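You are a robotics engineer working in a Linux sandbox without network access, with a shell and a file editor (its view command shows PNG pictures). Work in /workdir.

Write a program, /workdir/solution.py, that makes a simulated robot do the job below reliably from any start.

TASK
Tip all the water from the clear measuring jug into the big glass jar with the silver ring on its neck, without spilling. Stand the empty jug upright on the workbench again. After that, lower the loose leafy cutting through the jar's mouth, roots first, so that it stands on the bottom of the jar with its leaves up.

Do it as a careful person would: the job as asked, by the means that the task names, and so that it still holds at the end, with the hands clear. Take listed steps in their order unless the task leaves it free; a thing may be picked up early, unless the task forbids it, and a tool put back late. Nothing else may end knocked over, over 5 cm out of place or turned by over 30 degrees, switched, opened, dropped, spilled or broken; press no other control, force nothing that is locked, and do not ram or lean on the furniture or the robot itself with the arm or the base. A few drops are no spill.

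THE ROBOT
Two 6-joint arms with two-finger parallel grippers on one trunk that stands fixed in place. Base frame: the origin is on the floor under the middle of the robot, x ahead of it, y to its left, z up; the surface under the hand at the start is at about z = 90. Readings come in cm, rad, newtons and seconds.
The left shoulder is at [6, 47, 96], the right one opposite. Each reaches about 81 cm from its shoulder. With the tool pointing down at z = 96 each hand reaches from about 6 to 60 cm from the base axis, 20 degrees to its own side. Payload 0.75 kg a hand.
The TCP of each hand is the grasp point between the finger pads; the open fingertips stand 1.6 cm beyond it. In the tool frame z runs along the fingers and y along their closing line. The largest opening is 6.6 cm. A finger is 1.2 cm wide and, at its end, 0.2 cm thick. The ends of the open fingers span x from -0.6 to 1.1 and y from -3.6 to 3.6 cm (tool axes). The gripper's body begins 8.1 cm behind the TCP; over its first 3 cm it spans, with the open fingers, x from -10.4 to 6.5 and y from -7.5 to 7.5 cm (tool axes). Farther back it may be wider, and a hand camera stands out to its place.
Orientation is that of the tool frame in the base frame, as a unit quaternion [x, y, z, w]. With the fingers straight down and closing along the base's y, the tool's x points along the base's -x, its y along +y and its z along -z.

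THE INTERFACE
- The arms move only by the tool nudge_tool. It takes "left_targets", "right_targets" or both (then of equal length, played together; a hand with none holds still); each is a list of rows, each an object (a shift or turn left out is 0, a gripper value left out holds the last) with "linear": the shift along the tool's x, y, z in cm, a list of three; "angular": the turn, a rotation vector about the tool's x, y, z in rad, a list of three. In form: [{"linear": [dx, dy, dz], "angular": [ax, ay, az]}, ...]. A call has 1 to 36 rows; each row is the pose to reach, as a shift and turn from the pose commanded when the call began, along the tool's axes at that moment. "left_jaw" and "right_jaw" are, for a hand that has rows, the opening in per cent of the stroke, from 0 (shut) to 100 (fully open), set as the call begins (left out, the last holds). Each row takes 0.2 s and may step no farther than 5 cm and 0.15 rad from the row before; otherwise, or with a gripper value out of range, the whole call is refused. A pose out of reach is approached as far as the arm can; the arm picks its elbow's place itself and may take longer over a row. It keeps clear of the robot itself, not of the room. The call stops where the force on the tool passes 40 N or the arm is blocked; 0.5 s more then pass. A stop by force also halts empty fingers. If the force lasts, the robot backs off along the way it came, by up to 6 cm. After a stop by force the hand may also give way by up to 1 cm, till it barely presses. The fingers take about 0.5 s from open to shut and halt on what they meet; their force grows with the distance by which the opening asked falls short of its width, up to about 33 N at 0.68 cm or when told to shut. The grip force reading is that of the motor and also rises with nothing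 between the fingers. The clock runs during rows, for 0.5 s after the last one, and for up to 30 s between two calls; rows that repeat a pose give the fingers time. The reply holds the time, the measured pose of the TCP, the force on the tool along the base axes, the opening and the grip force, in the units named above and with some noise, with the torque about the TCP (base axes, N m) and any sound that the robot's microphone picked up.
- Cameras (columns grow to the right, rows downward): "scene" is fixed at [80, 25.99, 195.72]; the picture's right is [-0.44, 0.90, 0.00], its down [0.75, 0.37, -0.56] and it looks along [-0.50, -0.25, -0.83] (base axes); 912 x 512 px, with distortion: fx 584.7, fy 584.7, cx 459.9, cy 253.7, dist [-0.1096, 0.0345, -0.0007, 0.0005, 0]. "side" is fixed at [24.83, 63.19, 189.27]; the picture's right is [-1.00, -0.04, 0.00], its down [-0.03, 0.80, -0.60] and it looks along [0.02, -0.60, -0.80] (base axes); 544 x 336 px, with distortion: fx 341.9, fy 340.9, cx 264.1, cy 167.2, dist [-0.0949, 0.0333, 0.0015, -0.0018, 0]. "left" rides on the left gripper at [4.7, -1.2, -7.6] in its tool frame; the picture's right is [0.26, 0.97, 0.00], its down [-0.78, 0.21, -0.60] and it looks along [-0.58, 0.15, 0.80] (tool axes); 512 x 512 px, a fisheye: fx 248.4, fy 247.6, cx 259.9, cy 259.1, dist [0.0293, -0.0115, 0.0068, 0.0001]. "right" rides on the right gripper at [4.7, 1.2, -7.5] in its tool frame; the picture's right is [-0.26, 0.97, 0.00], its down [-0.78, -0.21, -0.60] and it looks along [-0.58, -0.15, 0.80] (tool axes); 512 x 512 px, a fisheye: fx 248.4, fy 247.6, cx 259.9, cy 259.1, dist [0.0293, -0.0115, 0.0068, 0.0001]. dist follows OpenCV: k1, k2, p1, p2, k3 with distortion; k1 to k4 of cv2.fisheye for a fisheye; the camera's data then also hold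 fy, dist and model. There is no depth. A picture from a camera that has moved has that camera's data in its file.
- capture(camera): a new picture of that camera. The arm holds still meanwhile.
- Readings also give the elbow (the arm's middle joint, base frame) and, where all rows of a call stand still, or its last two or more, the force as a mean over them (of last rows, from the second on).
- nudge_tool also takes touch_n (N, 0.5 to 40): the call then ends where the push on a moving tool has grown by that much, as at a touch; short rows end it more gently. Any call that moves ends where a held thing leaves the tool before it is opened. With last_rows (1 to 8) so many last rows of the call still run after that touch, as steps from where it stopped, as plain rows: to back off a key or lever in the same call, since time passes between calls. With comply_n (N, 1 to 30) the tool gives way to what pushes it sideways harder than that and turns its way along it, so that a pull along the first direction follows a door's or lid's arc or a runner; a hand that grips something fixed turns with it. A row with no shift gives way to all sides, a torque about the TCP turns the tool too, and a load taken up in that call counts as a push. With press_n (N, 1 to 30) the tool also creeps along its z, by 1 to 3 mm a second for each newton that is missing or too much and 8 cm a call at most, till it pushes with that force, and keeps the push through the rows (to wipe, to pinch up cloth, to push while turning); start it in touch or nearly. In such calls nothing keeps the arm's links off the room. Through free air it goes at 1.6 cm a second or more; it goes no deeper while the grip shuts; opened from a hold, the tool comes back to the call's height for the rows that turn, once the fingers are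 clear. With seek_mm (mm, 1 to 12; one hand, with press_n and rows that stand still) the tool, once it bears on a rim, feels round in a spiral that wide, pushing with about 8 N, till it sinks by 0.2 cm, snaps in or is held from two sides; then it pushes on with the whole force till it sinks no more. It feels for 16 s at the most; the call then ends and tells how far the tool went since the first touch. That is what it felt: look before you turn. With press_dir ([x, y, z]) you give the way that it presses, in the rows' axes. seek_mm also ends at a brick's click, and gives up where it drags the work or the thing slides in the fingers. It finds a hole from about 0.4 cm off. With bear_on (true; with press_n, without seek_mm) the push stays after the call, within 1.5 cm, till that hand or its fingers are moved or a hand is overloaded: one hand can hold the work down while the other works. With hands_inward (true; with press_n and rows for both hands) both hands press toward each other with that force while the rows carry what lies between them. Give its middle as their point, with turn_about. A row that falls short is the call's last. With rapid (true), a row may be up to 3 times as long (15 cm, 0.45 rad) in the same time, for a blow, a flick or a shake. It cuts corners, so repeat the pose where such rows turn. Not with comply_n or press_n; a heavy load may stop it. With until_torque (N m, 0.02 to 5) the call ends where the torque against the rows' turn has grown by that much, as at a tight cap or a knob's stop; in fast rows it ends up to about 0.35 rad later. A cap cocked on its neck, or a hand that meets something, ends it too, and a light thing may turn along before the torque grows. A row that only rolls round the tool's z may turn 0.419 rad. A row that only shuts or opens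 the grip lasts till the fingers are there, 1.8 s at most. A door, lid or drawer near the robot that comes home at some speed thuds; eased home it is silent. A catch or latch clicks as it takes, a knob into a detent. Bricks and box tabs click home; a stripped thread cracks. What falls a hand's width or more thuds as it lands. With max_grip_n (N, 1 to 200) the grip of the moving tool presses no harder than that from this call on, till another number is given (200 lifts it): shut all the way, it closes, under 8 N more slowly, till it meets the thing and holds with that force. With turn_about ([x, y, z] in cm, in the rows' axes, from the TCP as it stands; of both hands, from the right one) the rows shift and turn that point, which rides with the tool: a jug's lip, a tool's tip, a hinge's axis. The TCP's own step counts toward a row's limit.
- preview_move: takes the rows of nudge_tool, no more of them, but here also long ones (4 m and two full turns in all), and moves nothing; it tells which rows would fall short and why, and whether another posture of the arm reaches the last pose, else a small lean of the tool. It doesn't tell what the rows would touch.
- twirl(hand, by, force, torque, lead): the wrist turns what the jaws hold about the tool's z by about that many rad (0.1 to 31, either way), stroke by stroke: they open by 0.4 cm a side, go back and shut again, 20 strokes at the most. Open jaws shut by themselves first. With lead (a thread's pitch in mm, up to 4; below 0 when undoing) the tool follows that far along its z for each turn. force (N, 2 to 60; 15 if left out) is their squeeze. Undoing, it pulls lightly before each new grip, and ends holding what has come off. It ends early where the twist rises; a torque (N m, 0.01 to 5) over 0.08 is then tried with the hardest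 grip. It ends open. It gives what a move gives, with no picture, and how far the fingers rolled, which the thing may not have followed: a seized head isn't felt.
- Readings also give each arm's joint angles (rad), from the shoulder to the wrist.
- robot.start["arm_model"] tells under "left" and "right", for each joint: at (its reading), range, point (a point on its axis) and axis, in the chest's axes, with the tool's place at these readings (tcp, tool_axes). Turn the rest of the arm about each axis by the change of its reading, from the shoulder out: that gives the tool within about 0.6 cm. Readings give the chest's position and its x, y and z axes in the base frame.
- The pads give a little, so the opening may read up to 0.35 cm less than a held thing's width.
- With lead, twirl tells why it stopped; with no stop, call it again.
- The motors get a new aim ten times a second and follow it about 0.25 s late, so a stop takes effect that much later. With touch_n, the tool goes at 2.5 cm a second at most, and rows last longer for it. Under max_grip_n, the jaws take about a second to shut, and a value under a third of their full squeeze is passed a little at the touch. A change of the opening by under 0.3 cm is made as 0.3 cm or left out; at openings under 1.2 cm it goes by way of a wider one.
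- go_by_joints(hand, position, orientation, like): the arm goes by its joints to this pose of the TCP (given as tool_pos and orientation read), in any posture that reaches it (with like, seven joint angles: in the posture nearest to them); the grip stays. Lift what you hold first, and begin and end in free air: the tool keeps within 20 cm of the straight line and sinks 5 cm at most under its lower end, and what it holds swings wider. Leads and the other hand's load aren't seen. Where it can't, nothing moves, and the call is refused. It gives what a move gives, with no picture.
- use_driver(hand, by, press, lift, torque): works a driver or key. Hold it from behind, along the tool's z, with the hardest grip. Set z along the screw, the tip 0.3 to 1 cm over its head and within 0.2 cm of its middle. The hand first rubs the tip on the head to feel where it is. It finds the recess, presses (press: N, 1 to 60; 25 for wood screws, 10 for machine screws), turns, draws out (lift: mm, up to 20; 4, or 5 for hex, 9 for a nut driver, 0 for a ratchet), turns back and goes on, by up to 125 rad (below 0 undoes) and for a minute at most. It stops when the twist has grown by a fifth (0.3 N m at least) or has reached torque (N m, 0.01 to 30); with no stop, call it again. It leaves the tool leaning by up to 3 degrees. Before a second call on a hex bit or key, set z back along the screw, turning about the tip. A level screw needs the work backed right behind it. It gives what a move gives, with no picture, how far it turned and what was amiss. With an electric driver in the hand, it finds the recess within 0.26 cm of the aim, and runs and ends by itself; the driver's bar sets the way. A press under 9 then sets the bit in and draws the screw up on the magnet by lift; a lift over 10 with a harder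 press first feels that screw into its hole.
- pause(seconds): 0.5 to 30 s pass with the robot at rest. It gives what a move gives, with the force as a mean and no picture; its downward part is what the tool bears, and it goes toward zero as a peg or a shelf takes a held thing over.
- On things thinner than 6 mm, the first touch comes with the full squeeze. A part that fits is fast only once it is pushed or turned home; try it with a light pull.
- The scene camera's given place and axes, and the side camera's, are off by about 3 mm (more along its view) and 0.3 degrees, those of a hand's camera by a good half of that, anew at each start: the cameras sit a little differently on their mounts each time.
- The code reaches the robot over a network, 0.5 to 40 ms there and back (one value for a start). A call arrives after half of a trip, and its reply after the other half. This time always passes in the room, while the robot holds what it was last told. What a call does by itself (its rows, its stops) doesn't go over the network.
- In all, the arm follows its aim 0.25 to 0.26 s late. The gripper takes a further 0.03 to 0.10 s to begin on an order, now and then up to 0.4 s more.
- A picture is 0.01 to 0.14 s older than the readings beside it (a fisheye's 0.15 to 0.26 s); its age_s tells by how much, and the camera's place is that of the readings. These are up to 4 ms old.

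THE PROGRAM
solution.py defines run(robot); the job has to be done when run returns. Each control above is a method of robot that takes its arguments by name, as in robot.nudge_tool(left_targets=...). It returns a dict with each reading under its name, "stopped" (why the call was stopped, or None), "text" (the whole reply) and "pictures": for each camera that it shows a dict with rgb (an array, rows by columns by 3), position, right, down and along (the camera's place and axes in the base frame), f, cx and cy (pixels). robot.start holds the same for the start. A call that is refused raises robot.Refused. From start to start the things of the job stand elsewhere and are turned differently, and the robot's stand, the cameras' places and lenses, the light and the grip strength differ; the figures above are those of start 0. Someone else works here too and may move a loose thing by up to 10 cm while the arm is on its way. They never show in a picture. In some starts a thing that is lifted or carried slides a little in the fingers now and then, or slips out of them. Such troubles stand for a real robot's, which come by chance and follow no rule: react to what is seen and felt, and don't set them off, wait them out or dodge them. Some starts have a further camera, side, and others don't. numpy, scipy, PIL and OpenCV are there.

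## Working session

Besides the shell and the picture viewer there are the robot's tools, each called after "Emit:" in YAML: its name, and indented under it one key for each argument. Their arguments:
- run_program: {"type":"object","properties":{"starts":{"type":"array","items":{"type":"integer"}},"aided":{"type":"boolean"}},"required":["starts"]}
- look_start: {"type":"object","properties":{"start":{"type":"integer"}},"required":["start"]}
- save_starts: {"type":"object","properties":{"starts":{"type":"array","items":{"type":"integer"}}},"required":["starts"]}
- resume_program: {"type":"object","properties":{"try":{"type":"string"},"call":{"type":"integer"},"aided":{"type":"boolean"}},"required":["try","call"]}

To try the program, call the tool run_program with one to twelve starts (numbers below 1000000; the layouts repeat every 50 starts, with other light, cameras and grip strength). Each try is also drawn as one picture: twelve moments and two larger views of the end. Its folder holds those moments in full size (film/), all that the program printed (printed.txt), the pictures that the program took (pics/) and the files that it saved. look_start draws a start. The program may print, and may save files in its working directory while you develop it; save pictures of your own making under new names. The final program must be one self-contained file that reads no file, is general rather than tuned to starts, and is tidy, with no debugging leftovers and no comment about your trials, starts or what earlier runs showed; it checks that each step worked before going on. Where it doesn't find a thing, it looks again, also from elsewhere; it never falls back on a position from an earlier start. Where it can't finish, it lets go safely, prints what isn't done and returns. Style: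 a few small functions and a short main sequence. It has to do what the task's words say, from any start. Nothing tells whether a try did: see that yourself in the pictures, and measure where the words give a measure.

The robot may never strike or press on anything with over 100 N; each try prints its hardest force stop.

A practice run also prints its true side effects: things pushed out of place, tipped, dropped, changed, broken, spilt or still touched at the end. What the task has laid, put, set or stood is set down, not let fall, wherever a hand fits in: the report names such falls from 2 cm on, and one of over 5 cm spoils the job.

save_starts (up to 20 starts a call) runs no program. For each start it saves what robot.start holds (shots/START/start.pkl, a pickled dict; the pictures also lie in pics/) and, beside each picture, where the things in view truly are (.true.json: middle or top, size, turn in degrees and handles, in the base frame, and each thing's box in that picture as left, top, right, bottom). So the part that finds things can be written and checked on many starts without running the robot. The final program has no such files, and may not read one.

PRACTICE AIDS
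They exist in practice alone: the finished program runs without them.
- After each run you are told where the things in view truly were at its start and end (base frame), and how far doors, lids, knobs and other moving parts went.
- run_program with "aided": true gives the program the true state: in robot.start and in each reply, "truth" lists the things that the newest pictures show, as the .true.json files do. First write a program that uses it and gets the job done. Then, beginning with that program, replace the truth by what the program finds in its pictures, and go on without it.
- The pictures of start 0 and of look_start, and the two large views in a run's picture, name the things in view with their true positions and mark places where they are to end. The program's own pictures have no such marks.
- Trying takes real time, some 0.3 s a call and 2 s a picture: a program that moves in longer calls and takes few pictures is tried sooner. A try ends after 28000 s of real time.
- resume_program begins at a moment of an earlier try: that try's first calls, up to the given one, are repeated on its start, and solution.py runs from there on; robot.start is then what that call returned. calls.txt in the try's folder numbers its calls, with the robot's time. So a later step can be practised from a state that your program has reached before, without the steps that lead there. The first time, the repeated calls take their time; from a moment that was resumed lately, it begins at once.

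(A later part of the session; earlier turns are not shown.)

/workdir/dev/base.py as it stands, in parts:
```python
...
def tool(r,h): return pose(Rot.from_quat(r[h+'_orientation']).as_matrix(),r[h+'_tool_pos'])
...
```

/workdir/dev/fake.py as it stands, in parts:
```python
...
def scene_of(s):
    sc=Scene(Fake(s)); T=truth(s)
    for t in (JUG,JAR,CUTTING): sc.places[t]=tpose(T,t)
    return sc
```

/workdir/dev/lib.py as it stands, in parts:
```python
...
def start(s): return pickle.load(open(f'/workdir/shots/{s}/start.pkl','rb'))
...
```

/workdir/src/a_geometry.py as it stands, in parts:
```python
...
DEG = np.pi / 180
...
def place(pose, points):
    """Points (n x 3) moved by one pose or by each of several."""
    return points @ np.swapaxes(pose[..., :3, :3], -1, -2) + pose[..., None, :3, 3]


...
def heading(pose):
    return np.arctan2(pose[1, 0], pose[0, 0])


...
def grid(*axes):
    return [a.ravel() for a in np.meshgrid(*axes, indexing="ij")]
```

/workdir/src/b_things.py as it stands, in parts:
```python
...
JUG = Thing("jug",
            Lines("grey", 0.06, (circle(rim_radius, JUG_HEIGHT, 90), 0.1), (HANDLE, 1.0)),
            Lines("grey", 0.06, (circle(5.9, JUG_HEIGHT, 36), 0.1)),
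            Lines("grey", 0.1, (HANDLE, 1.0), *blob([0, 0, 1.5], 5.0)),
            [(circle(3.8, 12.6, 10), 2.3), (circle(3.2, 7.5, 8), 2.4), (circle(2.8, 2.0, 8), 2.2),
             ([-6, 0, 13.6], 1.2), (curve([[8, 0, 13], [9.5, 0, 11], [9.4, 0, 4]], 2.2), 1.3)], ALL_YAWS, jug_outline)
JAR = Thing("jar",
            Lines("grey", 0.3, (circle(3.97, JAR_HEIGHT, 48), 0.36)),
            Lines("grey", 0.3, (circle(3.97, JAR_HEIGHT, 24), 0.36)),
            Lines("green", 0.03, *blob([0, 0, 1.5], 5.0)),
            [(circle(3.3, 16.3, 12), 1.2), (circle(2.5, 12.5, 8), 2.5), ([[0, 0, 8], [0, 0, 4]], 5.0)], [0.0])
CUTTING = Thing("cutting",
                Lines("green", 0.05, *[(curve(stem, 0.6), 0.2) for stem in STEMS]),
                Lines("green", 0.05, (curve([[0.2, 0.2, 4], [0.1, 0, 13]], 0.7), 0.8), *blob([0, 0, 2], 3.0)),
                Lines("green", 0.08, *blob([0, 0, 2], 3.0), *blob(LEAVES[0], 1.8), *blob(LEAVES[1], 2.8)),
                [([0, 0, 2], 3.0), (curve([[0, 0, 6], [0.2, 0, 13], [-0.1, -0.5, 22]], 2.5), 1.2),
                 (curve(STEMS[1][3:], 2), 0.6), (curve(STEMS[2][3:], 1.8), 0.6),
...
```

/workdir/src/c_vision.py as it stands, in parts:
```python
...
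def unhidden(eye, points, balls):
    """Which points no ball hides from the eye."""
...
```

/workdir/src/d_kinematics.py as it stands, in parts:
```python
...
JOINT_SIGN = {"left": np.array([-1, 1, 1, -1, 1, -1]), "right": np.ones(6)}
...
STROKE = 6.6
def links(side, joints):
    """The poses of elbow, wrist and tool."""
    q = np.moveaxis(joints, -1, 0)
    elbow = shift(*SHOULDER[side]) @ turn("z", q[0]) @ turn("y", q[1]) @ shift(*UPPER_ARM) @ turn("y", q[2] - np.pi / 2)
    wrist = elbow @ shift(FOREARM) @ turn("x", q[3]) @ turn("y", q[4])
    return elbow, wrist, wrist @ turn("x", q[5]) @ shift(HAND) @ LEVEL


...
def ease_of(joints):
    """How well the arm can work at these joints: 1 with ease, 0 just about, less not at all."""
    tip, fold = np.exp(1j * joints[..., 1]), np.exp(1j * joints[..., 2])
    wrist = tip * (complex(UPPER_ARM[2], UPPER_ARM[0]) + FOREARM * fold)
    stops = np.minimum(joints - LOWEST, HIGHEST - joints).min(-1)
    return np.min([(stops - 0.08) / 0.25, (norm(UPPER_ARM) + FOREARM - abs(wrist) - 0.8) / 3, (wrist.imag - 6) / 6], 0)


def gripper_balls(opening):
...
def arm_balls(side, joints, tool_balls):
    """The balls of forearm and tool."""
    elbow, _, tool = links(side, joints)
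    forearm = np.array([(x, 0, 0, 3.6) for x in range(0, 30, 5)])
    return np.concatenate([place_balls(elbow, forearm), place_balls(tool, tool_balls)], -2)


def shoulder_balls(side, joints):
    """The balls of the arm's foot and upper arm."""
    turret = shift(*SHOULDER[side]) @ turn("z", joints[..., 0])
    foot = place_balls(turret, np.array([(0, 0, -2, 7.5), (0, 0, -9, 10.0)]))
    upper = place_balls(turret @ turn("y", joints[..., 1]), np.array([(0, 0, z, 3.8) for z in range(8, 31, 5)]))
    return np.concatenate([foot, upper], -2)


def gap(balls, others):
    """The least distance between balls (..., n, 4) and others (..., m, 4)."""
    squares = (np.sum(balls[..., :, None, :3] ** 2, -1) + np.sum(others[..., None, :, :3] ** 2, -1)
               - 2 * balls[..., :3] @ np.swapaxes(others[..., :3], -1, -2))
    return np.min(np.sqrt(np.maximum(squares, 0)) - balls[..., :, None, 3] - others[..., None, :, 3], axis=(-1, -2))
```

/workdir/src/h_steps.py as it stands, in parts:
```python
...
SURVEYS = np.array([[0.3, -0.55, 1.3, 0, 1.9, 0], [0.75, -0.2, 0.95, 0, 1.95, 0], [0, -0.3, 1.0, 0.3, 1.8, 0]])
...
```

```bash
cd /workdir; cat src/g_*.py src/h_*.py
```

```text
# ---------------------------------------------------------------- planning

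APPROACH, LIFT = 7.0, 6.0
Plan = namedtuple("Plan", "score arm grasp way joints")
NO_PLAN = Plan(0, None, None, None, None)


class Room:
    """What one arm has to keep clear of. Behind the things the bench may be cluttered."""

    def __init__(self, scene, side, but=None):
        self.side = side
        self.balls = np.vstack([arm.balls() for arm in scene.arms.values() if arm.side != side]
                               + [place_balls(scene.where(thing), thing.balls) for thing in scene.places if thing is not but])
        self.back = max([pose[0, 3] for pose in scene.places.values()], default=35)

    def around(self, balls):
        x, z, radius = balls[..., 0], balls[..., 2], balls[..., 3]
        floor = BENCH + np.clip(x + radius - self.back - 7, 0.5, 11)
        walls = np.min([z - radius - floor, self.back + 22 - x - radius, 160 - z - radius], 0).min(-1)
        return np.minimum(gap(balls, self.balls), walls)

    def clearance(self, joints, opening):
        balls = arm_balls(self.side, joints, gripper_balls(opening))
        return np.minimum(self.around(balls), gap(balls[..., 6:, :], shoulder_balls(self.side, joints)))


def route(room, start, goal, opening):
    """Joints to pass on a short, clear way; close to its ends, less room will do."""
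    rng, share = np.random.default_rng(0), np.linspace(0, 1, 14)[:, None]
    ends = np.array([start, goal])
    tips, least = links(room.side, ends)[2][:, :3, 3], room.clearance(ends, opening) - 0.3
    for wanted, spread in (5, 0), (5, 0.2), (5, 0.4), (5, 0.7), (3.5, 0.4), (3.5, 0.7), (2, 0.4), (2, 0.7):
        vias = start + np.array([[1 / 3], [2 / 3]]) * (goal - start)
        if spread:
            vias = ends + rng.uniform(0, 0.5, (150, 2, 1)) * (ends[::-1] - ends) + rng.normal(0, spread, (150, 2, 6))
        stops = np.insert(np.clip(vias, LOWEST + 0.1, HIGHEST - 0.1).reshape(-1, 2, 6), [0, 2], ends, 1)
        joints = stops[:, :-1, None] + share * np.diff(stops, axis=1)[:, :, None]
        from_ends = norm(links(room.side, joints)[2][..., None, :3, 3] - tips, axis=-1)
        needed = np.minimum((least + 0.2 * from_ends).min(-1), wanted)
        clear = np.all((room.clearance(joints, opening) >= needed) & (ease_of(joints) >= min(*ease_of(ends), 0)), (1, 2))
        if clear.any():
            stops = min(stops[clear], key=lambda s: norm(np.diff(s, axis=0), axis=1).sum())
            return stops[1:] if spread else stops[-1:]
    raise Trouble(f"no clear way for the {room.side} arm")


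def best_plan(scene, thing, grasps, ways, free):
    """The best arm, grasp and way for the thing; grasps and ways are given as (cost, poses).

    The thing itself has to be clear of the room in the slice `free` of its way.
    """
    holder, best = scene.holder(thing), NO_PLAN
    grasps = [(0, inv(holder.hold))] if holder else grasps
    cost = np.add.outer([cost for cost, _ in ways], [cost for cost, _ in grasps])
    tools = np.array([way for _, way in ways])[:, None] @ np.array([grasp for _, grasp in grasps])[:, None]
    tools = np.concatenate([tools[:, :, :1] @ shift(z=0 if holder else -APPROACH), tools], 2)
    for arm in [holder] if holder else scene.arms.values():
        room, joints = Room(scene, arm.side, but=thing), solve(arm.side, tools)
        bound = rating(ease_of(joints).min(-1) + (0.3 if holder else 0), cost)
        for w, g in zip(*np.unravel_index(np.argsort(-bound, None)[:600], bound.shape)):
            if bound[w, g] <= best.score:
                break
            load = place_balls(ways[w][1], thing.balls)
            clear = min(room.clearance(joints[w, g], 3.0).min(), room.around(load[free]).min(initial=9),
                        gap(load, shoulder_balls(arm.side, joints[w, g, 1:])).min())
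            score = min(bound[w, g], rating((clear - (0 if holder else 0.5)) / 2, cost[w, g]))
            if score > best.score:
                best = Plan(score, arm, grasps[g][1], ways[w][1], joints[w, g])
    return best


def rating(ease, cost):
    return np.where(ease > 0, np.minimum(ease, 1) * np.exp(-cost), ease)


READY_TILT, EMPTY_TILT = 40 * DEG, 102 * DEG
CARRY_POSES = 14


def aimed(point, azimuth, dip):
    """The tool at a point, pointing along `azimuth` and down by `dip`, with its camera below the fingers."""
    return shift(*point) @ turn("z", azimuth) @ turn("y", np.pi / 2 + dip)


def handle_grasps():
    """The fingers come from one side, slanted downward, and pinch the flat of the handle's upright bar."""
    return [(abs(dip - 28) / 100, aimed((9.5, -0.6 * way, min(9.7, 10.9 - dip / 24)), way * np.pi / 2, dip * DEG))
            for dip, way in product(range(5, 56, 10), (1, -1))]


def top_grasps():
    """The fingers come from above and pinch the top of the handle: enough to slide the jug, not to lift it."""
    return [(abs(dip - 90) / 100, aimed((9.1, 0, 12.4), np.pi, dip * DEG) @ turn("z", roll))
            for dip, roll in product(range(45, 121, 15), (0, np.pi))]


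def pouring(jar, bearing, tilt):
    """The jug tipped by `tilt` with its lip over the jar's mouth and its body toward `bearing`."""
    back = np.interp(tilt / DEG, [10, 40, 52], [9.0, 2.8, 1.1])
    above = np.interp(tilt / DEG, [10, 40, 52, 62, 75], [3.5, 4.2, 3.7, 2.9, 2.3])
    return (standing(*jar[:2, 3], bearing) @ shift(back, 0, JAR_HEIGHT + above)
            @ turn("y", -tilt) @ shift(*-LIP))


def carrying(jug, jar, bearing, twist):
    """The jug's way from the bench round the jar to where tipping begins, as it turns by `twist`."""
    end = pouring(jar, bearing, 10 * DEG)
    polar = [complex(*(pose[:2, 3] - jar[:2, 3])) for pose in (jug, end)]
    share = np.linspace(0, 1, CARRY_POSES - 1)
    spot = polar[0] * (polar[1] / polar[0]) ** share
    height = np.interp(share, [0, 1], [BENCH + LIFT, end[2, 3]])
    across = (shift(jar[0, 3] + spot.real, jar[1, 3] + spot.imag, height)
              @ turn("z", heading(jug) + share * twist) @ turn("y", -10 * DEG * share))
    return np.concatenate([[jug], across])


def pour_ways(jug, jar):
    tilts = np.r_[20, 30, np.linspace(READY_TILT / DEG, EMPTY_TILT / DEG, 7)] * DEG
    return [(abs(twist) / 15, np.concatenate([carrying(jug, jar, heading(jug) + twist, twist),
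                                              pouring(jar, heading(jug) + twist, tilts)]))
            for twist in np.arange(-280, 281, 8) * DEG]


PLANT_POSES = 11


def stem_grasps():
    """The fingers pinch the upright stem below its leaf or, for more reach, the bare stem that bends over."""
    upright = [(abs(dip - 22) / 100 + abs(off) / 400, aimed((-0.1, -0.55, 21.0), (201 + off) * DEG, dip * DEG))
               for off, dip in product(range(-90, 91, 15), (2, 12, 22, 32))]
    return upright + [(1.0, aimed((-9.0, -2.65, 20.4), 9 * DEG, dip * DEG)) for dip in (-10, 5, 20, 35, 50)]


def over_jar(jar, yaw, height):
    """The cutting upright on the jar's axis, with its roots so high above the bench."""
    return standing(*jar[:2, 3], yaw) @ shift(z=height)


def plant_ways(cutting, jar):
    share = np.linspace(0, 1, PLANT_POSES - 1)
    spots = cutting[:2, 3] + share[:, None] * (jar[:2, 3] - cutting[:2, 3])
    heights = np.interp(-norm(spots - jar[:2, 3], axis=1), [-16, -10], [LIFT, JAR_HEIGHT + 2.2])
    return [(abs(twist) / 15, np.concatenate([
        [cutting], standing(*spots.T, heading(cutting) + share * twist) @ shift(z=heights),
        over_jar(jar, heading(cutting) + twist, np.linspace(JAR_HEIGHT, JAR_FLOOR, 5))]))
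        for twist in np.arange(-200, 201, 10) * DEG]


Job = namedtuple("Job", "thing grasps ways carry loose_grasps")
POUR = Job(JUG, handle_grasps(), pour_ways, CARRY_POSES, top_grasps())
PLANT = Job(CUTTING, stem_grasps(), plant_ways, PLANT_POSES, stem_grasps())


def job_plan(scene, job, start=None):
    ways = job.ways(scene.where(job.thing) if start is None else start, scene.places[JAR])
    return best_plan(scene, job.thing, job.grasps, ways, slice(1, job.carry))


def shifting_ways(scene, job):
    """Ways to turn the thing on the bench, and to draw it a little aside, till its job can be done."""
    start, others = scene.places[job.thing], np.vstack([place_balls(pose, thing.balls) for thing, pose in scene.places.items()
                                                        if thing is not job.thing])
    share, ways = np.linspace(0, 1, 10), []
    for aside, twist in product((0, 5, -5), np.array([-130, -90, -60, -35, 0, 35, 60, 90, 130]) * DEG):
        way = shift(0, aside * share, 0.2 * (share > 0)) @ start @ turn("z", twist * share)
        gaps = gap(place_balls(way, job.thing.balls), others)
        score = job_plan(scene, job, way[-1]).score if gaps.min() >= min(gaps[0], 1.5) else 0
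        if score:
            ways.append((abs(aside) / 8 + abs(twist) / 3 - np.log(score), way))
    return ways


def lookout(scene, arm, points, hiding, busy):
    """Joints from which this hand's camera sees the points past `hiding` balls, and keeps off `busy` balls."""
    room, target = Room(scene, arm.side), (points.min(0) + points.max(0)) / 2
    room.balls = np.vstack([room.balls, busy.reshape(-1, 4)])
    azimuth, dip, distance, roll, off = grid(np.arange(0, 360, 15) * DEG, np.array([25, 38, 50, 62]) * DEG,
                                             [26, 33, 41], [0, np.pi], np.array([5, 18, 40]) * DEG)
    tools = aimed(target, azimuth, dip) @ shift(z=-distance) @ turn("z", roll) @ turn("y", off) @ shift(*-arm.mount[:3, 3])
    eyes, joints = tools @ arm.mount, solve(arm.side, tools[:, None])[:, 0]
    crossing = norm(np.cross((eyes[:, :3, 3] - target) / distance[:, None], scene.eye - target), axis=1) / norm(scene.eye - target)
    cost = distance / 40 + off / 3 + abs(dip - 50 * DEG) + (1 - crossing)
    best, bound = (0, arm.joints), rating(ease_of(joints), cost)
    for i in np.argsort(-bound):
        if bound[i] <= best[0]:
            break
        balls, local = arm_balls(arm.side, joints[i], gripper_balls(STROKE)), place(inv(eyes[i]), points)
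        seen = np.mean(unhidden(eyes[i, :3, 3], points, np.vstack([balls, hiding])) & (local[:, 2] > 0.6 * norm(local, axis=1)))
        score = min(bound[i], rating((room.clearance(joints[i], STROKE) - 2.5) / 2, cost[i]))
        score *= seen ** 3 * (0.1 + unhidden(scene.eye, points, balls).mean()) / 1.1
        if score > best[0]:
            best = score, joints[i]
    return best[1]


# ---------------------------------------------------------------- the steps

THINGS = JAR, JUG, CUTTING
SURVEYS = np.array([[0.3, -0.55, 1.3, 0, 1.9, 0], [0.75, -0.2, 0.95, 0, 1.95, 0], [0, -0.3, 1.0, 0.3, 1.8, 0]])
RAISED = np.array([0, -0.5, 1.38, 0, 1.9, 0])
POURING = (0.4, 0.012)


def park(scene, posture=SURVEYS[0]):
    for arm in scene.arms.values():
        scene.travel(arm, posture * JOINT_SIGN[arm.side])


def survey(scene, things):
    """Look over the bench, from one posture after another, till the things are found."""
    for posture in SURVEYS:
        park(scene, posture)
        pictures = scene.capture()
        things = [thing for thing in things if not scene.find(pictures, thing)]
        if not things:
            return park(scene)
    raise Trouble(f"the {things[0].name} is not to be found")


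def differs(pose, other, by):
    change = to_vector(inv(pose) @ other)
    return norm(change[:3]) > by or norm(change[3:]) > 7 * by * DEG


def grip(scene, thing, plan):
    """Close in on the thing by the hand's own camera, and shut the fingers on it."""
    arm = plan.arm
    arm.jaws(grip_opening(thing, plan.grasp))
    scene.travel(arm, plan.joints[0])
    for distance in 3.5, 3.5, -0.3:
        if arm.side not in scene.look(thing).cameras(thing) or differs(scene.places[thing], plan.way[0], 2.2):
            raise Trouble(f"the {thing.name} is not where it was")
        target = scene.places[thing] @ plan.grasp @ shift(z=-distance)
        arm.follow(target)
        if distance > 0:
            arm.settle(target, 0.2)
    arm.jaws(0)
    arm.held, arm.hold, arm.trail = thing, inv(arm.pose) @ scene.places[thing], [scene.places[thing]]


def grip_opening(thing, grasp):
    return 4.2 if thing is JUG and grasp[2, 3] > BAR[0, 2] else 3.1


def carry(arm, poses, pace=CAREFUL):
    """Take the held thing through poses, and remember the way."""
    arm.trail += list(np.reshape(poses, (-1, 4, 4)))
    arm.follow(poses @ inv(arm.hold), pace)


def watch(scene, arm):
    """Measure the held thing and the jar afresh; gives the jar's pose."""
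    look = scene.look(arm.held)
    if not (arm.opening > 0.4 if arm.held is JUG else arm.side in look.cameras(CUTTING)):
        lost, arm.held = arm.held, None
        raise Trouble(f"the {lost.name} is not in the fingers")
    if not look.cameras(JAR) and any(look.sights[JAR, name].shown > 0.6 for name in look.views):
        if not scene.find(scene.capture(), JAR):
            raise Trouble("the jar is out of sight")
    return scene.places[JAR]


def release(scene, arm):
    thing, grasp = arm.held, inv(arm.hold)
    scene.places[thing], arm.held = standing(*scene.where(thing)[:2, 3], heading(scene.where(thing))), None
    arm.jaws(grip_opening(thing, grasp))
    arm.follow(arm.pose @ shift(z=-APPROACH))


def set_down(scene, arm, spot):
    """Lower the held thing till it bears on the spot, let go and draw back."""
    arm.follow(shift(z=1.8) @ spot @ inv(arm.hold))
    watch(scene, arm)
    arm.settle(shift(z=1.0) @ spot @ inv(arm.hold), 0.25)
    arm.follow(shift(z=-0.4) @ spot @ inv(arm.hold), SLOW)
    if scene.where(arm.held)[2, 3] > spot[2, 3] + 0.3:
        arm.follow(shift(z=-0.4) @ spot @ inv(arm.hold), SLOW)
    release(scene, arm)


def put_back(scene, arm):
    """Take the held thing back the way it came, and stand it where it stood."""
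    if len(arm.trail) > 1:
        arm.follow(np.array(arm.trail[:0:-1]) @ inv(arm.hold))
    set_down(scene, arm, arm.trail[0])


def turn_round(scene, job):
    """Turn the thing on the bench, as it can't be taken the way it stands."""
    ways = shifting_ways(scene, job)
    plan = best_plan(scene, job.thing, job.loose_grasps, ways, slice(0)) if ways else NO_PLAN
    if not plan.score:
        raise Trouble(f"the {job.thing.name} is out of reach")
    grip(scene, job.thing, plan)
    carry(plan.arm, plan.way[1:], (1.0, 0.06))
    release(scene, plan.arm)
    survey(scene, [job.thing])


def fetch(scene, job, watched):
    """Lift the thing and bring it to the jar, where the other hand's camera looks on; gives the plan."""
    if not job_plan(scene, job).score:
        turn_round(scene, job)
    plan = job_plan(scene, job)
    if not plan.score:
        raise Trouble(f"the {job.thing.name} is out of reach")
    arm, other = plan.arm, scene.other(plan.arm)
    grip(scene, job.thing, plan)
    carry(arm, plan.way[1])
    for _ in range(3):
        jar, plan = watch(scene, arm), job_plan(scene, job)
        if not plan.score:
            break
        index, points = watched
        points = np.vstack([place(jar, JAR.lines.points), place(plan.way[index], points)])
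        busy = np.concatenate([arm_balls(arm.side, plan.joints[1:], gripper_balls(1)), place_balls(plan.way, job.thing.balls)], 1)
        other.jaws(STROKE)
        scene.travel(other, lookout(scene, other, points, arm_balls(arm.side, plan.joints[index + 1], gripper_balls(1)), busy))
        if not differs(watch(scene, arm), jar, 2):
            carry(arm, plan.way[2:job.carry])
            if not differs(watch(scene, arm), jar, 2):
                return plan
    raise Trouble(f"no way to bring the {job.thing.name} to the jar")


def pour(scene):
    plan = fetch(scene, POUR, (CARRY_POSES + 4, JUG.lines.points))
    arm, bearing, jar = plan.arm, heading(plan.way[CARRY_POSES]), scene.places[JAR]
    tilts = np.array([10, 36, 48, 60, 74, EMPTY_TILT / DEG]) * DEG
    for start, end in zip(tilts, tilts[1:]):
        way = pouring(scene.places[JAR], bearing, np.linspace(start, end, 7)[1:])
        carry(arm, way, POURING if end > 50 * DEG else (0.9, 0.04))
        if differs(watch(scene, arm), jar, 2.5):
            raise Trouble("the jar has moved")
        arm.settle(pouring(scene.places[JAR], bearing, end) @ inv(arm.hold), 0.35)
    scene.robot.pause(seconds=3)
    if lean(scene.where(JUG)) < 93 * DEG:
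        raise Trouble("the jug does not tip far enough")


def stand_jug(scene):
    if scene.holder(JUG):
        put_back(scene, scene.holder(JUG))
    survey(scene, THINGS)


def plant(scene):
    plan = fetch(scene, PLANT, (PLANT_POSES - 1, CUTTING.lines.points[CUTTING.lines.points[:, 2] < 16]))
    arm, yaw, jar = plan.arm, heading(plan.way[PLANT_POSES]), scene.places[JAR]
    for height in JAR_HEIGHT + 1.5, JAR_HEIGHT + 1.2, 14.5, 7:
        target = over_jar(scene.places[JAR], yaw, height)
        arm.trail.append(target)
        arm.settle(target @ inv(arm.hold))
        if differs(watch(scene, arm), jar, 2.5):
            raise Trouble("the jar has moved")
    set_down(scene, arm, over_jar(scene.places[JAR], yaw, JAR_FLOOR))
    park(scene)
    scene.places[CUTTING] = over_jar(scene.places[JAR], heading(scene.places[CUTTING]), JAR_FLOOR)
    if not scene.look(CUTTING).cameras(CUTTING):
        print("The cutting was let go in the jar, but is not seen standing there.")


def let_go(scene):
    """Stand down whatever is held, and draw back the hands."""
    for arm in scene.arms.values():
        with suppress(Trouble, scene.robot.Refused):
            if arm.held:
                watch(scene, arm)
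                put_back(scene, arm)
        with suppress(Trouble, scene.robot.Refused):
            if arm.opening < 2.5:
                arm.held = None
                arm.jaws(3.1)
                arm.follow(arm.pose @ shift(z=-APPROACH))


def attempt(scene, step, things):
    """Do a step; after a trouble, let go, look for the things again and begin it anew."""
    for again in range(4):
        try:
            if again:
                survey(scene, things)
            step(scene)
            return True
        except (Trouble, scene.robot.Refused) as trouble:
            print(f"{step.__name__}: {trouble}")
            let_go(scene)
    return False


def look_round(scene):
    park(scene, RAISED)
    survey(scene, THINGS)


def run(robot):
    scene = Scene(robot)
    steps = [(look_round, []), (pour, THINGS), (stand_jug, []), (plant, THINGS)]
    while steps and attempt(scene, *steps[0]):
        steps.pop(0)
    if steps:
        print("Not done:", ", ".join(step.__name__.replace("_", " ") for step, _ in steps))
```

```bash
cd /workdir; cat dev/h.py dev/snap.py dev/v10.py dev/fake.py
```

```text
# ---- debugging harness
import pickle, time, inspect
np.set_printoptions(precision=2, suppress=True, linewidth=220)
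NAMES = {JUG: 'measuring jug', JAR: 'big mason jar', CUTTING: 'pothos cutting'}
OFF = {JUG: (-1.5, 0, 0), JAR: (0, 0, 0), CUTTING: (4.5, 2, 0)}
MID = {JUG: 7.22, JAR: 8.7, CUTTING: 13.9}
def tpose(T, th, prior=None):
    t = T[NAMES[th]]
    if prior is None: return standing(t['centre'][0], t['centre'][1], 0 if th is JAR else t['yaw'] * DEG) @ shift(*OFF[th]) @ shift(z=t['foot_top_z'][0] - 90)
    c = -np.array(OFF[th], float) + [0, 0, MID[th]]
    def res(v):
        p = prior @ from_vector(v); r = list((place(p, c[None])[0] - t['centre']) / .03) + [(lean(p) / DEG - t['tilt']) / .5] + list(v[3:] / DEG / [1.0 if th is JUG else 5, 5, 5])
        if t['tilt'] < 60 and th is not JAR: r.append(wrap(heading(p) - t['yaw'] * DEG) / DEG / .5)
        if th is JUG: r += list((place(p, np.array([[9.6, 0, 8.0]]))[0] - t['handles'][0]) / .05)
        return r
    return prior @ from_vector(least_squares(res, np.full(6, 1e-3)).x)
def vec(p): v = to_vector(p); return np.r_[v[:3], v[3:] / DEG]
def sup(sights): return ' '.join(f'{t.name[:3]}/{c[0]}:{s.support:.2f}*{s.shown:.1f}' for (t, c), s in sights.items() if s.shown > .05)
def stack(): return '>'.join(f.function for f in inspect.stack()[::-1] if f.function in ('pour', 'plant', 'stand_jug', 'look_round', 'fetch', 'grip', 'set_down', 'survey', 'let_go', 'turn_round'))
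def say(*a): print(*a, file=open('log.txt', 'a'))
class Spy:
    def __init__(s, robot):
        s.r = robot; s.start = robot.start; s.Refused = robot.Refused; s.T = {}; s.n = 0; s.t = 0; s.see(robot.start); s.shots = {c: 0 for c in robot.start['pictures']}; s.snaps = []; s.log = []
    def see(s, r):
        for t in r.get('truth', []):
            if t['name'] in NAMES.values():
                old = s.T.get(t['name']); s.T[t['name']] = t
                if old and norm(np.subtract(old['centre'], t['centre'])) > .25 and not (SC and SC[0].holder({v: k for k, v in NAMES.items()}[t['name']])): say('  !! moved', s.n, t['name'], old['centre'], old['yaw'], '->', t['centre'], t['yaw'], 'tilt', t['tilt'])
        s.t = r.get('t', s.t)
    def __getattr__(s, k):
        def f(**a):
            s.n += 1; r = getattr(s.r, k)(**a); s.see(r)
            for c, p in r.get('pictures', {}).items():
                s.shots[c] = s.shots.get(c, 0) + 1; p['id'] = (c, s.shots[c]); p['box'] = {t['name']: t.get('box') for t in r.get('truth', []) if t['name'] in NAMES.values()}
            s.log.append((k, a, {x: y for x, y in r.items() if x not in ('pictures', 'truth', 'text')}))
            extra = [l for l in r['text'].split('\n') if not l.startswith(('left_', 'right_', 't:', 'chest', 'left joints allow', 'right joints allow', 'taken', 'stops so far'))]
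            if extra: say('  !! call', s.n, k, stack(), extra)
            return r
        return f
SC = []; _capture, _keep, _run, _init, _plan = Scene.capture, Look.keep, run, Scene.__init__, best_plan
def init(sc, robot): _init(sc, robot); SC.append(sc)
def capture(sc):
    P = _capture(sc); s = sc.robot
    s.snaps.append(dict(tag=stack(), n=s.n, pics={c: p['id'] for c, p in P.items()}, box={c: p['box'] for c, p in P.items()}, T=dict(s.T), places={t.name: p for t, p in sc.places.items()},
        arms={k: dict({f: getattr(a, f) for f in ('reading', 'joints', 'opening', 'bias', 'hold', 'mount', 'command')}, held=a.held and a.held.name) for k, a in sc.arms.items()}))
    pickle.dump(s.snaps, open('snaps.pkl', 'wb')); pickle.dump(s.log, open('log.pkl', 'wb'))
    return P
def keep(look):
    sc = look.scene; s = sc.robot; th = list(look.frames)[-1]; arm = sc.holder(th); before = sc.where(th) if arm else None
    cheat = CHEAT and th is not CUTTING
    if not cheat: _keep(look)
    est = look.frames[th].pose(); txt = f'{len(s.snaps) - 1} n{s.n} t{s.t:.0f} {stack()} {sup(look.sights)} ev {look.evidence(th):.1f}'
    if NAMES[th] in s.T and NAMES[JAR] in s.T:
        jar, tj = look.frames[JAR].pose()[:3, 3], tpose(s.T, JAR)[:3, 3]
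        if arm:
            tr = tpose(s.T, th, before if th is JUG else est); pt = (LIP if th is JUG else np.zeros(3))[None]; rel = place(tr, pt)[0] - tj
            txt += f' | tilt {lean(tr) / DEG:.0f} true {rel} err {place(est, pt)[0] - jar - rel} was {place(before, pt)[0] - sc.places[JAR][:3, 3] - rel} rot {vec(inv(tr) @ est)[3:].round()} w {arm.opening}'
        else: txt += f' | err {vec(inv(tpose(s.T, th)) @ est)[[0, 1, 2, 5]]} jar {(jar - tj)[:2]}'
    txt += ' b ' + ' '.join(str(vec(inv(a.reading) @ look.hands[k].pose()).round(1)) for k, a in sc.arms.items() if look.hands[k].error.any() and (not arm or a is arm))
    say(txt)
    if cheat:
        for t in look.frames:
            if not sc.holder(t): sc.places[t] = tpose(s.T, t)
    return look
def best_plan(*a):
    p = _plan(*a)
    if 'shifting_ways' not in [f.function for f in inspect.stack()]: say('  plan', a[1].name, round(float(p.score), 2), p.score and (p.arm.side, p.grasp[:3, 3], round(-np.arcsin(p.grasp[2, 2]) / DEG), round(heading(p.way[-1] @ turn('y', lean(p.way[-1]))) / DEG)))
    return p
Scene.__init__, Scene.capture, Look.keep = init, capture, keep
if CHEAT:
    _cameras = Look.cameras
    Look.cameras = lambda look, th: list(look.views) if th is not CUTTING and 'find' not in [f.function for f in inspect.stack()] else _cameras(look, th)
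def run(robot):
    t = time.time(); spy = Spy(robot); _run(spy); say('end', spy.n, 't', spy.t, 'real', round(time.time() - t), [(t['centre'], t['yaw'], t['tilt']) for t in spy.T.values()])
import glob as _g, pickle, json, sys
for _f in sorted(_g.glob('/workdir/src/[a-z]_*.py')): exec(compile(open(_f).read(),_f,'exec'))
_h=open('/workdir/dev/h.py').read(); exec(_h[:_h.index('def stack')])
BY={t.name:t for t in NAMES}
def snaps(run):
    S=pickle.load(open(f'/workdir/runs/{run}/snaps.pkl','rb'))
    for i,s in enumerate(S): s['run']=run; s['i']=i
    return S
def pic(run,pid):
    f=sorted(_g.glob(f'/workdir/runs/{run}/pics/*_{pid[0]}.png'))[pid[1]]
    p=json.load(open(f[:-3]+'json')); p['rgb']=cv2.imread(f)[...,::-1]; return p
def restore(s):
    sc=Scene.__new__(Scene); sc.arms={}; sc.places={BY[k]:v for k,v in s['places'].items()}
    for k,d in s['arms'].items():
        a=Arm.__new__(Arm); a.__dict__.update(d); a.side=k; a.held=BY.get(d['held']); sc.arms[k]=a
    P={c:pic(s['run'],i) for c,i in s['pics'].items()}; sc.eye=np.array(P['scene']['position']) if 'scene' in P else None
    return sc,P
def draw(sights,rgb,S=400,pad=12,gain=1.3,box=None,full=False):
    U=np.vstack([s.view.pixels(place(s.local(),s.lines.points)) for s in sights]); U=np.clip(U,0,sights[0].view.size)
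    lo,hi=U.min(0),U.max(0); c=(lo+hi)/2; h=(hi-lo).max()/2+pad
    if full: c=sights[0].view.size/2; h=256
    k=S/(2*h); M=np.array([[k,0,-(c[0]-h)*k],[0,k,-(c[1]-h)*k]])
    o=np.clip(cv2.warpAffine(np.ascontiguousarray(rgb[...,::-1]),M,(S,S),flags=cv2.INTER_CUBIC)*float(gain),0,255).astype(np.uint8)
    for s in sights:
        P=place(s.local(),s.lines.points); w=np.zeros(len(P))
        if s.marks: w[s.marks[0]]=s.marks[3]*(1+s.view.trace(s.lines,s.local())[2][s.marks[0]]/4)
        for p,v,ww in zip((s.view.pixels(P)-(c-h))*k,s.view.sees(P),w):
            cv2.circle(o,(int(round(p[0]*16)),int(round(p[1]*16))),14,((0,255,0) if ww>.6 else (0,0,255)) if v else (255,0,0),-1,cv2.LINE_AA,4)
    if box: a,b=(np.reshape(box,(2,2))-(c-h))*k; cv2.rectangle(o,tuple(int(x) for x in a),tuple(int(x) for x in b),(255,0,255),1)
    return o
def label(o,t): cv2.putText(o,t,(3,14),0,.45,(0,255,255),1,cv2.LINE_AA); return o
def sheet(ims,n,name='a'):
    ims=list(ims)
    while len(ims)%n: ims.append(ims[0]*0)
    cv2.imwrite('/workdir/pics/'+name+'.png',np.vstack([np.hstack(ims[i:i+n]) for i in range(0,len(ims),n)]))
def relook(s,th,truth=False):
    sc,P=restore(s)
    for t in NAMES:
        if t not in sc.places or (truth and not sc.holder(t)): sc.places[t]=tpose(s['T'],t)
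    return Look(sc,P,[JAR,th] if th is not JAR else [JAR]),P
def show(run,items,n=4,S=380,**kw):
    SS=snaps(run); ims=[]
    for i,th,cams in items:
        L,P=relook(SS[i],th)
        for c in cams:
            c={'s':'scene','l':'left','r':'right'}[c]; X=[L.sights[th,c]]+([L.sights[JAR,c]] if L.sights[JAR,c].shown>.5 and th is not JAR else [])
            ims.append(label(draw(X,P[c]['rgb'],S,box=SS[i]['box'][c].get(NAMES[th]),**kw),f"{i} {c} "+' '.join(f'{x.support:.2f}' for x in X)))
    sheet(ims,n); return ims
exec(open('/workdir/dev/snap.py').read())
t=time.time()
show('012_start3',[(0,JUG,'l'),(6,JUG,'r'),(7,JUG,'r'),(8,JUG,'r'),(10,JUG,'r'),(11,JUG,'r')],n=3,S=520,gain=1.6); print(time.time()-t)
exec(open('/workdir/dev/lib.py').read())
class Fake:
    def __init__(s,st): s.start=start(st)
def scene_of(s):
    sc=Scene(Fake(s)); T=truth(s)
    for t in (JUG,JAR,CUTTING): sc.places[t]=tpose(T,t)
    return sc
```

```bash
cd /workdir; cat dev/lib.py; cat > dev/s1.py <<'E'
exec(open('/workdir/dev/fake.py').read())
for s in range(30):
    sc=scene_of(s); st=start(s)
    print(s, sc.eye.round(), [ (sc.places[t][:2,3].round().tolist(), round(heading(sc.places[t])/DEG)) for t in (JUG,JAR,CUTTING)], np.round(st['left_tool_pos']), np.round(st['right_tool_pos']))
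E
python dev/s1.py
```

```text
import glob as _g
for _f in sorted(_g.glob('/workdir/src/[a-z]_*.py')): exec(compile(open(_f).read(),_f,'exec'))
import pickle, json, time, sys
def truth(s):
    T={}
    for f in _g.glob(f'/workdir/shots/{s}/pics/*.true.json'):
        for t in json.load(open(f))['things']: T[t['name']]=t
    return T
def start(s): return pickle.load(open(f'/workdir/shots/{s}/start.pkl','rb'))
NAMES={JUG:'measuring jug',JAR:'big mason jar',CUTTING:'pothos cutting'}
OFF={JUG:(-1.5,0,0),JAR:(0,0,0),CUTTING:(4.5,2,0)}
def tpose(T,th):
    t=T[NAMES[th]]; return standing(t['centre'][0],t['centre'][1],0 if th is JAR else t['yaw']*DEG)@shift(*OFF[th])
def sheet(ims,n,name='a'):
    ims=list(ims)
    while len(ims)%n: ims.append(ims[0]*0)
    cv2.imwrite('/workdir/pics/'+name+'.png',np.vstack([np.hstack(ims[i:i+n]) for i in range(0,len(ims),n)]))
def zoom(view,rgb,P,S=400,pad=14,gain=1.3,dots=True):
    uv=view.pixels(place(inv(view.pose),P)); lo,hi=uv.min(0),uv.max(0); c=(lo+hi)/2; h=(hi-lo).max()/2+pad; k=S/(2*h)
    M=np.array([[k,0,-(c[0]-h)*k],[0,k,-(c[1]-h)*k]])
    o=np.clip(cv2.warpAffine(np.ascontiguousarray(rgb[...,::-1]),M,(S,S),flags=cv2.INTER_CUBIC)*float(gain),0,255).astype(np.uint8)
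    if dots:
        for p,v in zip((uv-(c-h))*k,view.sees(place(inv(view.pose),P))): cv2.circle(o,(int(round(p[0]*16)),int(round(p[1]*16))),16,(0,0,255) if v else (255,0,0),-1,cv2.LINE_AA,4)
    return o
np.set_printoptions(precision=2,suppress=True,linewidth=170)
0 [ 80.  26. 196.] [([28.0, 34.0], 92), ([39.0, 10.0], 0), ([32.0, -28.0], 47)] [ 40.  47. 104.] [ 30. -47. 116.]
1 [ 78.  70. 173.] [([48.0, 29.0], -170), ([48.0, -5.0], 0), ([46.0, -28.0], -78)] [ 30.  47. 116.] [ 30. -47. 116.]
2 [ 18.  58. 188.] [([42.0, 25.0], 155), ([35.0, 1.0], 0), ([35.0, -15.0], 134)] [ 30.  47. 116.] [ 30. -47. 116.]
3 [-21.  86. 195.] [([30.0, 21.0], -82), ([41.0, -3.0], 0), ([38.0, -18.0], -19)] [ 30.  47. 116.] [ 30. -47. 116.]
4 [ 12.  59. 185.] [([47.0, 28.0], -92), ([40.0, -3.0], 0), ([36.0, -39.0], 164)] [ 30.  47. 116.] [ 30. -47. 116.]
5 [ 34.  71. 176.] [([38.0, 26.0], 170), ([32.0, 2.0], 0), ([25.0, -24.0], 139)] [ 30.  47. 116.] [ 30. -47. 116.]
6 [ 66.  74. 166.] [([44.0, 23.0], -69), ([37.0, -3.0], 0), ([38.0, -21.0], 170)] [ 30.  47. 116.] [ 30. -47. 116.]
7 [ 74.  65. 170.] [([35.0, 24.0], -178), ([43.0, 3.0], 0), ([34.0, -31.0], 67)] [ 30.  47. 116.] [ 30. -47. 116.]
8 [ 73. -34. 193.] [([33.0, 34.0], -158), ([28.0, -9.0], 0), ([32.0, -21.0], 77)] [ 30.  47. 116.] [ 30. -47. 116.]
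9 [-14.  37. 188.] [([36.0, 34.0], -5), ([43.0, 18.0], 0), ([34.0, -21.0], -80)] [ 30.  47. 116.] [ 30. -47. 116.]
10 [ 72.  72. 169.] [([49.0, 30.0], -128), ([40.0, 5.0], 0), ([37.0, -29.0], 103)] [ 30.  47. 116.] [ 30. -47. 116.]
11 [-39.  60. 205.] [([33.0, 36.0], -55), ([35.0, 3.0], 0), ([34.0, -13.0], -23)] [ 30.  47. 116.] [ 30. -47. 116.]
12 [ 11.  72. 220.] [([44.0, 23.0], 180), ([44.0, -2.0], 0), ([40.0, -25.0], -53)] [ 30.  47. 116.] [ 30. -47. 116.]
13 [ 78.  64. 172.] [([37.0, 30.0], 6), ([44.0, 6.0], 0), ([46.0, -25.0], -47)] [ 30.  47. 116.] [ 30. -47. 116.]
14 [-10.  54. 183.] [([31.0, 35.0], 75), ([33.0, 6.0], 0), ([39.0, -21.0], 15)] [ 30.  47. 116.] [ 30. -47. 116.]
15 [ 13.  46. 194.] [([39.0, 24.0], 14), ([39.0, 2.0], 0), ([40.0, -14.0], -179)] [ 30.  47. 116.] [ 30. -47. 116.]
16 [ 41. -56. 191.] [([34.0, 15.0], 179), ([30.0, -9.0], 0), ([29.0, -26.0], 113)] [ 30.  47. 116.] [ 30. -47. 116.]
17 [  4.  56. 186.] [([33.0, 34.0], -63), ([32.0, 5.0], 0), ([30.0, -33.0], 105)] [ 30.  47. 116.] [ 30. -47. 116.]
18 [ 75.  66. 167.] [([42.0, 28.0], 80), ([31.0, 5.0], 0), ([35.0, -22.0], -119)] [ 30.  47. 116.] [ 30. -47. 116.]
19 [ 58. 104. 189.] [([42.0, 34.0], -21), ([46.0, 3.0], 0), ([34.0, -15.0], 108)] [ 30.  47. 116.] [ 30. -47. 116.]
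20 [ 61.  72. 170.] [([34.0, 32.0], 100), ([37.0, 6.0], 0), ([45.0, -20.0], -91)] [ 30.  47. 116.] [ 30. -47. 116.]
21 [ -5.  61. 176.] [([30.0, 27.0], 115), ([36.0, 6.0], 0), ([30.0, -16.0], 66)] [ 30.  47. 116.] [ 30. -47. 116.]
22 [ 86. -44. 188.] [([50.0, 26.0], 167), ([39.0, -1.0], 0), ([41.0, -14.0], 66)] [ 30.  47. 116.] [ 30. -47. 116.]
23 [-11.  61. 173.] [([35.0, 15.0], 13), ([31.0, -0.0], 0), ([29.0, -27.0], 142)] [ 30.  47. 116.] [ 30. -47. 116.]
24 [ 64. -81. 213.] [([33.0, 32.0], 100), ([39.0, 8.0], 0), ([34.0, -28.0], -148)] [ 30.  47. 116.] [ 30. -47. 116.]
25 [ 22.  59. 188.] [([38.0, 15.0], 92), ([32.0, 0.0], 0), ([29.0, -23.0], 61)] [ 30.  47. 116.] [ 30. -47. 116.]
26 [ 57.  73. 178.] [([46.0, 26.0], -176), ([56.0, -4.0], 0), ([59.0, -25.0], -71)] [ 30.  47. 116.] [ 30. -47. 116.]
27 [ 12.  55. 189.] [([40.0, 30.0], -150), ([31.0, 1.0], 0), ([36.0, -15.0], 176)] [ 30.  47. 116.] [ 30. -47. 116.]
28 [ 54.  72. 176.] [([36.0, 37.0], -48), ([37.0, 5.0], 0), ([34.0, -16.0], 121)] [ 30.  47. 116.] [ 30. -47. 116.]
29 [-26. -56. 214.] [([38.0, 15.0], -59), ([40.0, -4.0], 0), ([39.0, -20.0], 171)] [ 30.  47. 116.] [ 30. -47. 116.]
```

```bash
cd /workdir; cat > dev/s2.py <<'E'
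exec(open('/workdir/dev/fake.py').read())
SC=[scene_of(s) for s in range(30)]; eyes=np.array([s.eye for s in SC])
rng=np.random.default_rng(0)
for side,sg in (('left',1),('right',-1)):
    mount=SC[0].arms[side].mount
    own=np.c_[tuple(grid([26,41,56],sg*np.array([-10,5,20,38]),[91,107 if sg>0 else 114]))]
    far=np.c_[tuple(grid([26,41,56],-sg*np.array([20,35]),[91,107]))]
    zone=np.c_[tuple(grid([27,38,50],[-35,-20,-5,10,22,35],[92,105]))]
    keep=np.c_[np.c_[tuple(grid(np.arange(22,62,6),np.arange(-48,48,6),[100,110]))],np.full(7*16*2,6.)]
    def ev(q):
        j=q*JOINT_SIGN[side]; tool=links(side,j)[2]; eye=tool@mount
        B=np.vstack([arm_balls(side,j,gripper_balls(STROKE)),shoulder_balls(side,j)])
        def seen(P):
            L=place(inv(eye),P); return unhidden(eye[:3,3],P,B[6:-7])*np.clip((L[:,2]/norm(L,axis=1)-0.62)/0.15,0,1)
        hid=np.mean([1-unhidden(e,zone,B).mean() for e in eyes])
        d=norm(own-eye[:3,3],axis=1); dip=np.arcsin((eye[2,3]-own[:,2])/d).mean()/DEG
        return seen(own).mean(),seen(far).mean(),hid,d.mean(),dip,ease_of(j),gap(B,keep),eye[:3,3],tool[:3,3]
    def sc(q):
        a,b,h,d,dip,e,g,*_=ev(q); return a+.3*b-3*h-d/100+min(dip,45)/150+min(e-.6,0)+min(g-3,0)/5
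    print(side,'old',[np.round(x,2) for x in ev(SURVEYS[0])])
    for t in range(3):
        best=SURVEYS[t].copy(); bs=sc(best)
        for i in range(700):
            q=best+rng.normal(0,.25*(1-i/750),6)*(rng.random(6)<.6); s=sc(q)
            if s>bs: best,bs=q,s
        print(best,round(bs,2),[np.round(x,2) for x in ev(best)])
E
python dev/s2.py | sed 's/np.float64//g; s/array//g'
```

```text
left old [(0.47), (0.07), (0.07), (54.89), (41.87), (0.64), (4.3), ([ 16.57,  42.37, 133.45]), ([ 24.42,  41.3 , 129.04])]
[ 0.45 -0.66  1.57  0.04  1.83 -1.07] 0.87 [(0.99), (1.0), (0.05), (52.75), (37.63), (0.64), (4.3), ([ 17.9 ,  44.77, 128.87]), ([ 21.64,  38.61, 123.39])]
[ 1.68 -0.18  0.98 -0.45  1.95  1.18] 0.75 [(0.91), (0.85), (0.04), (56.41), (41.2), (0.68), (4.3), ([  3.5 ,  20.18, 135.08]), ([ 10.91,  17.85, 130.41])]
[ 0.6  -0.1   1.12  0.33  1.93 -0.5 ] 0.63 [(0.71), (1.0), (0.08), (42.89), (48.22), (0.74), (4.3), ([ 26.36,  30.57, 129.05]), ([ 28.82,  24.1 , 123.2 ])]
right old [(0.49), (0.07), (0.0), (53.04), (38.39), (0.64), (3.62), ([ 16.7 , -42.37, 133.49]), ([ 24.42, -41.3 , 129.04])]
[ 0.66 -0.33  1.31 -0.18  1.96 -0.91] 1.03 [(0.94), (1.0), (0.01), (46.37), (41.55), (0.65), (3.62), ([ 24.04, -38.75, 130.65]), ([ 27.55, -34.26, 123.72])]
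[ 0.36 -0.41  1.13  0.54  1.95  0.4 ] 0.9 [(0.91), (0.78), (0.01), (52.83), (44.09), (0.66), (3.62), ([ 15.65, -35.04, 137.61]), ([ 21.62, -30.87, 132.37])]
[ 0.51 -0.47  1.24  0.51  1.83  0.77] 0.91 [(0.9), (0.84), (0.01), (52.32), (44.01), (1.12), (3.62), ([ 14.15, -31.92, 137.43]), ([ 19.92, -28.41, 131.51])]
```

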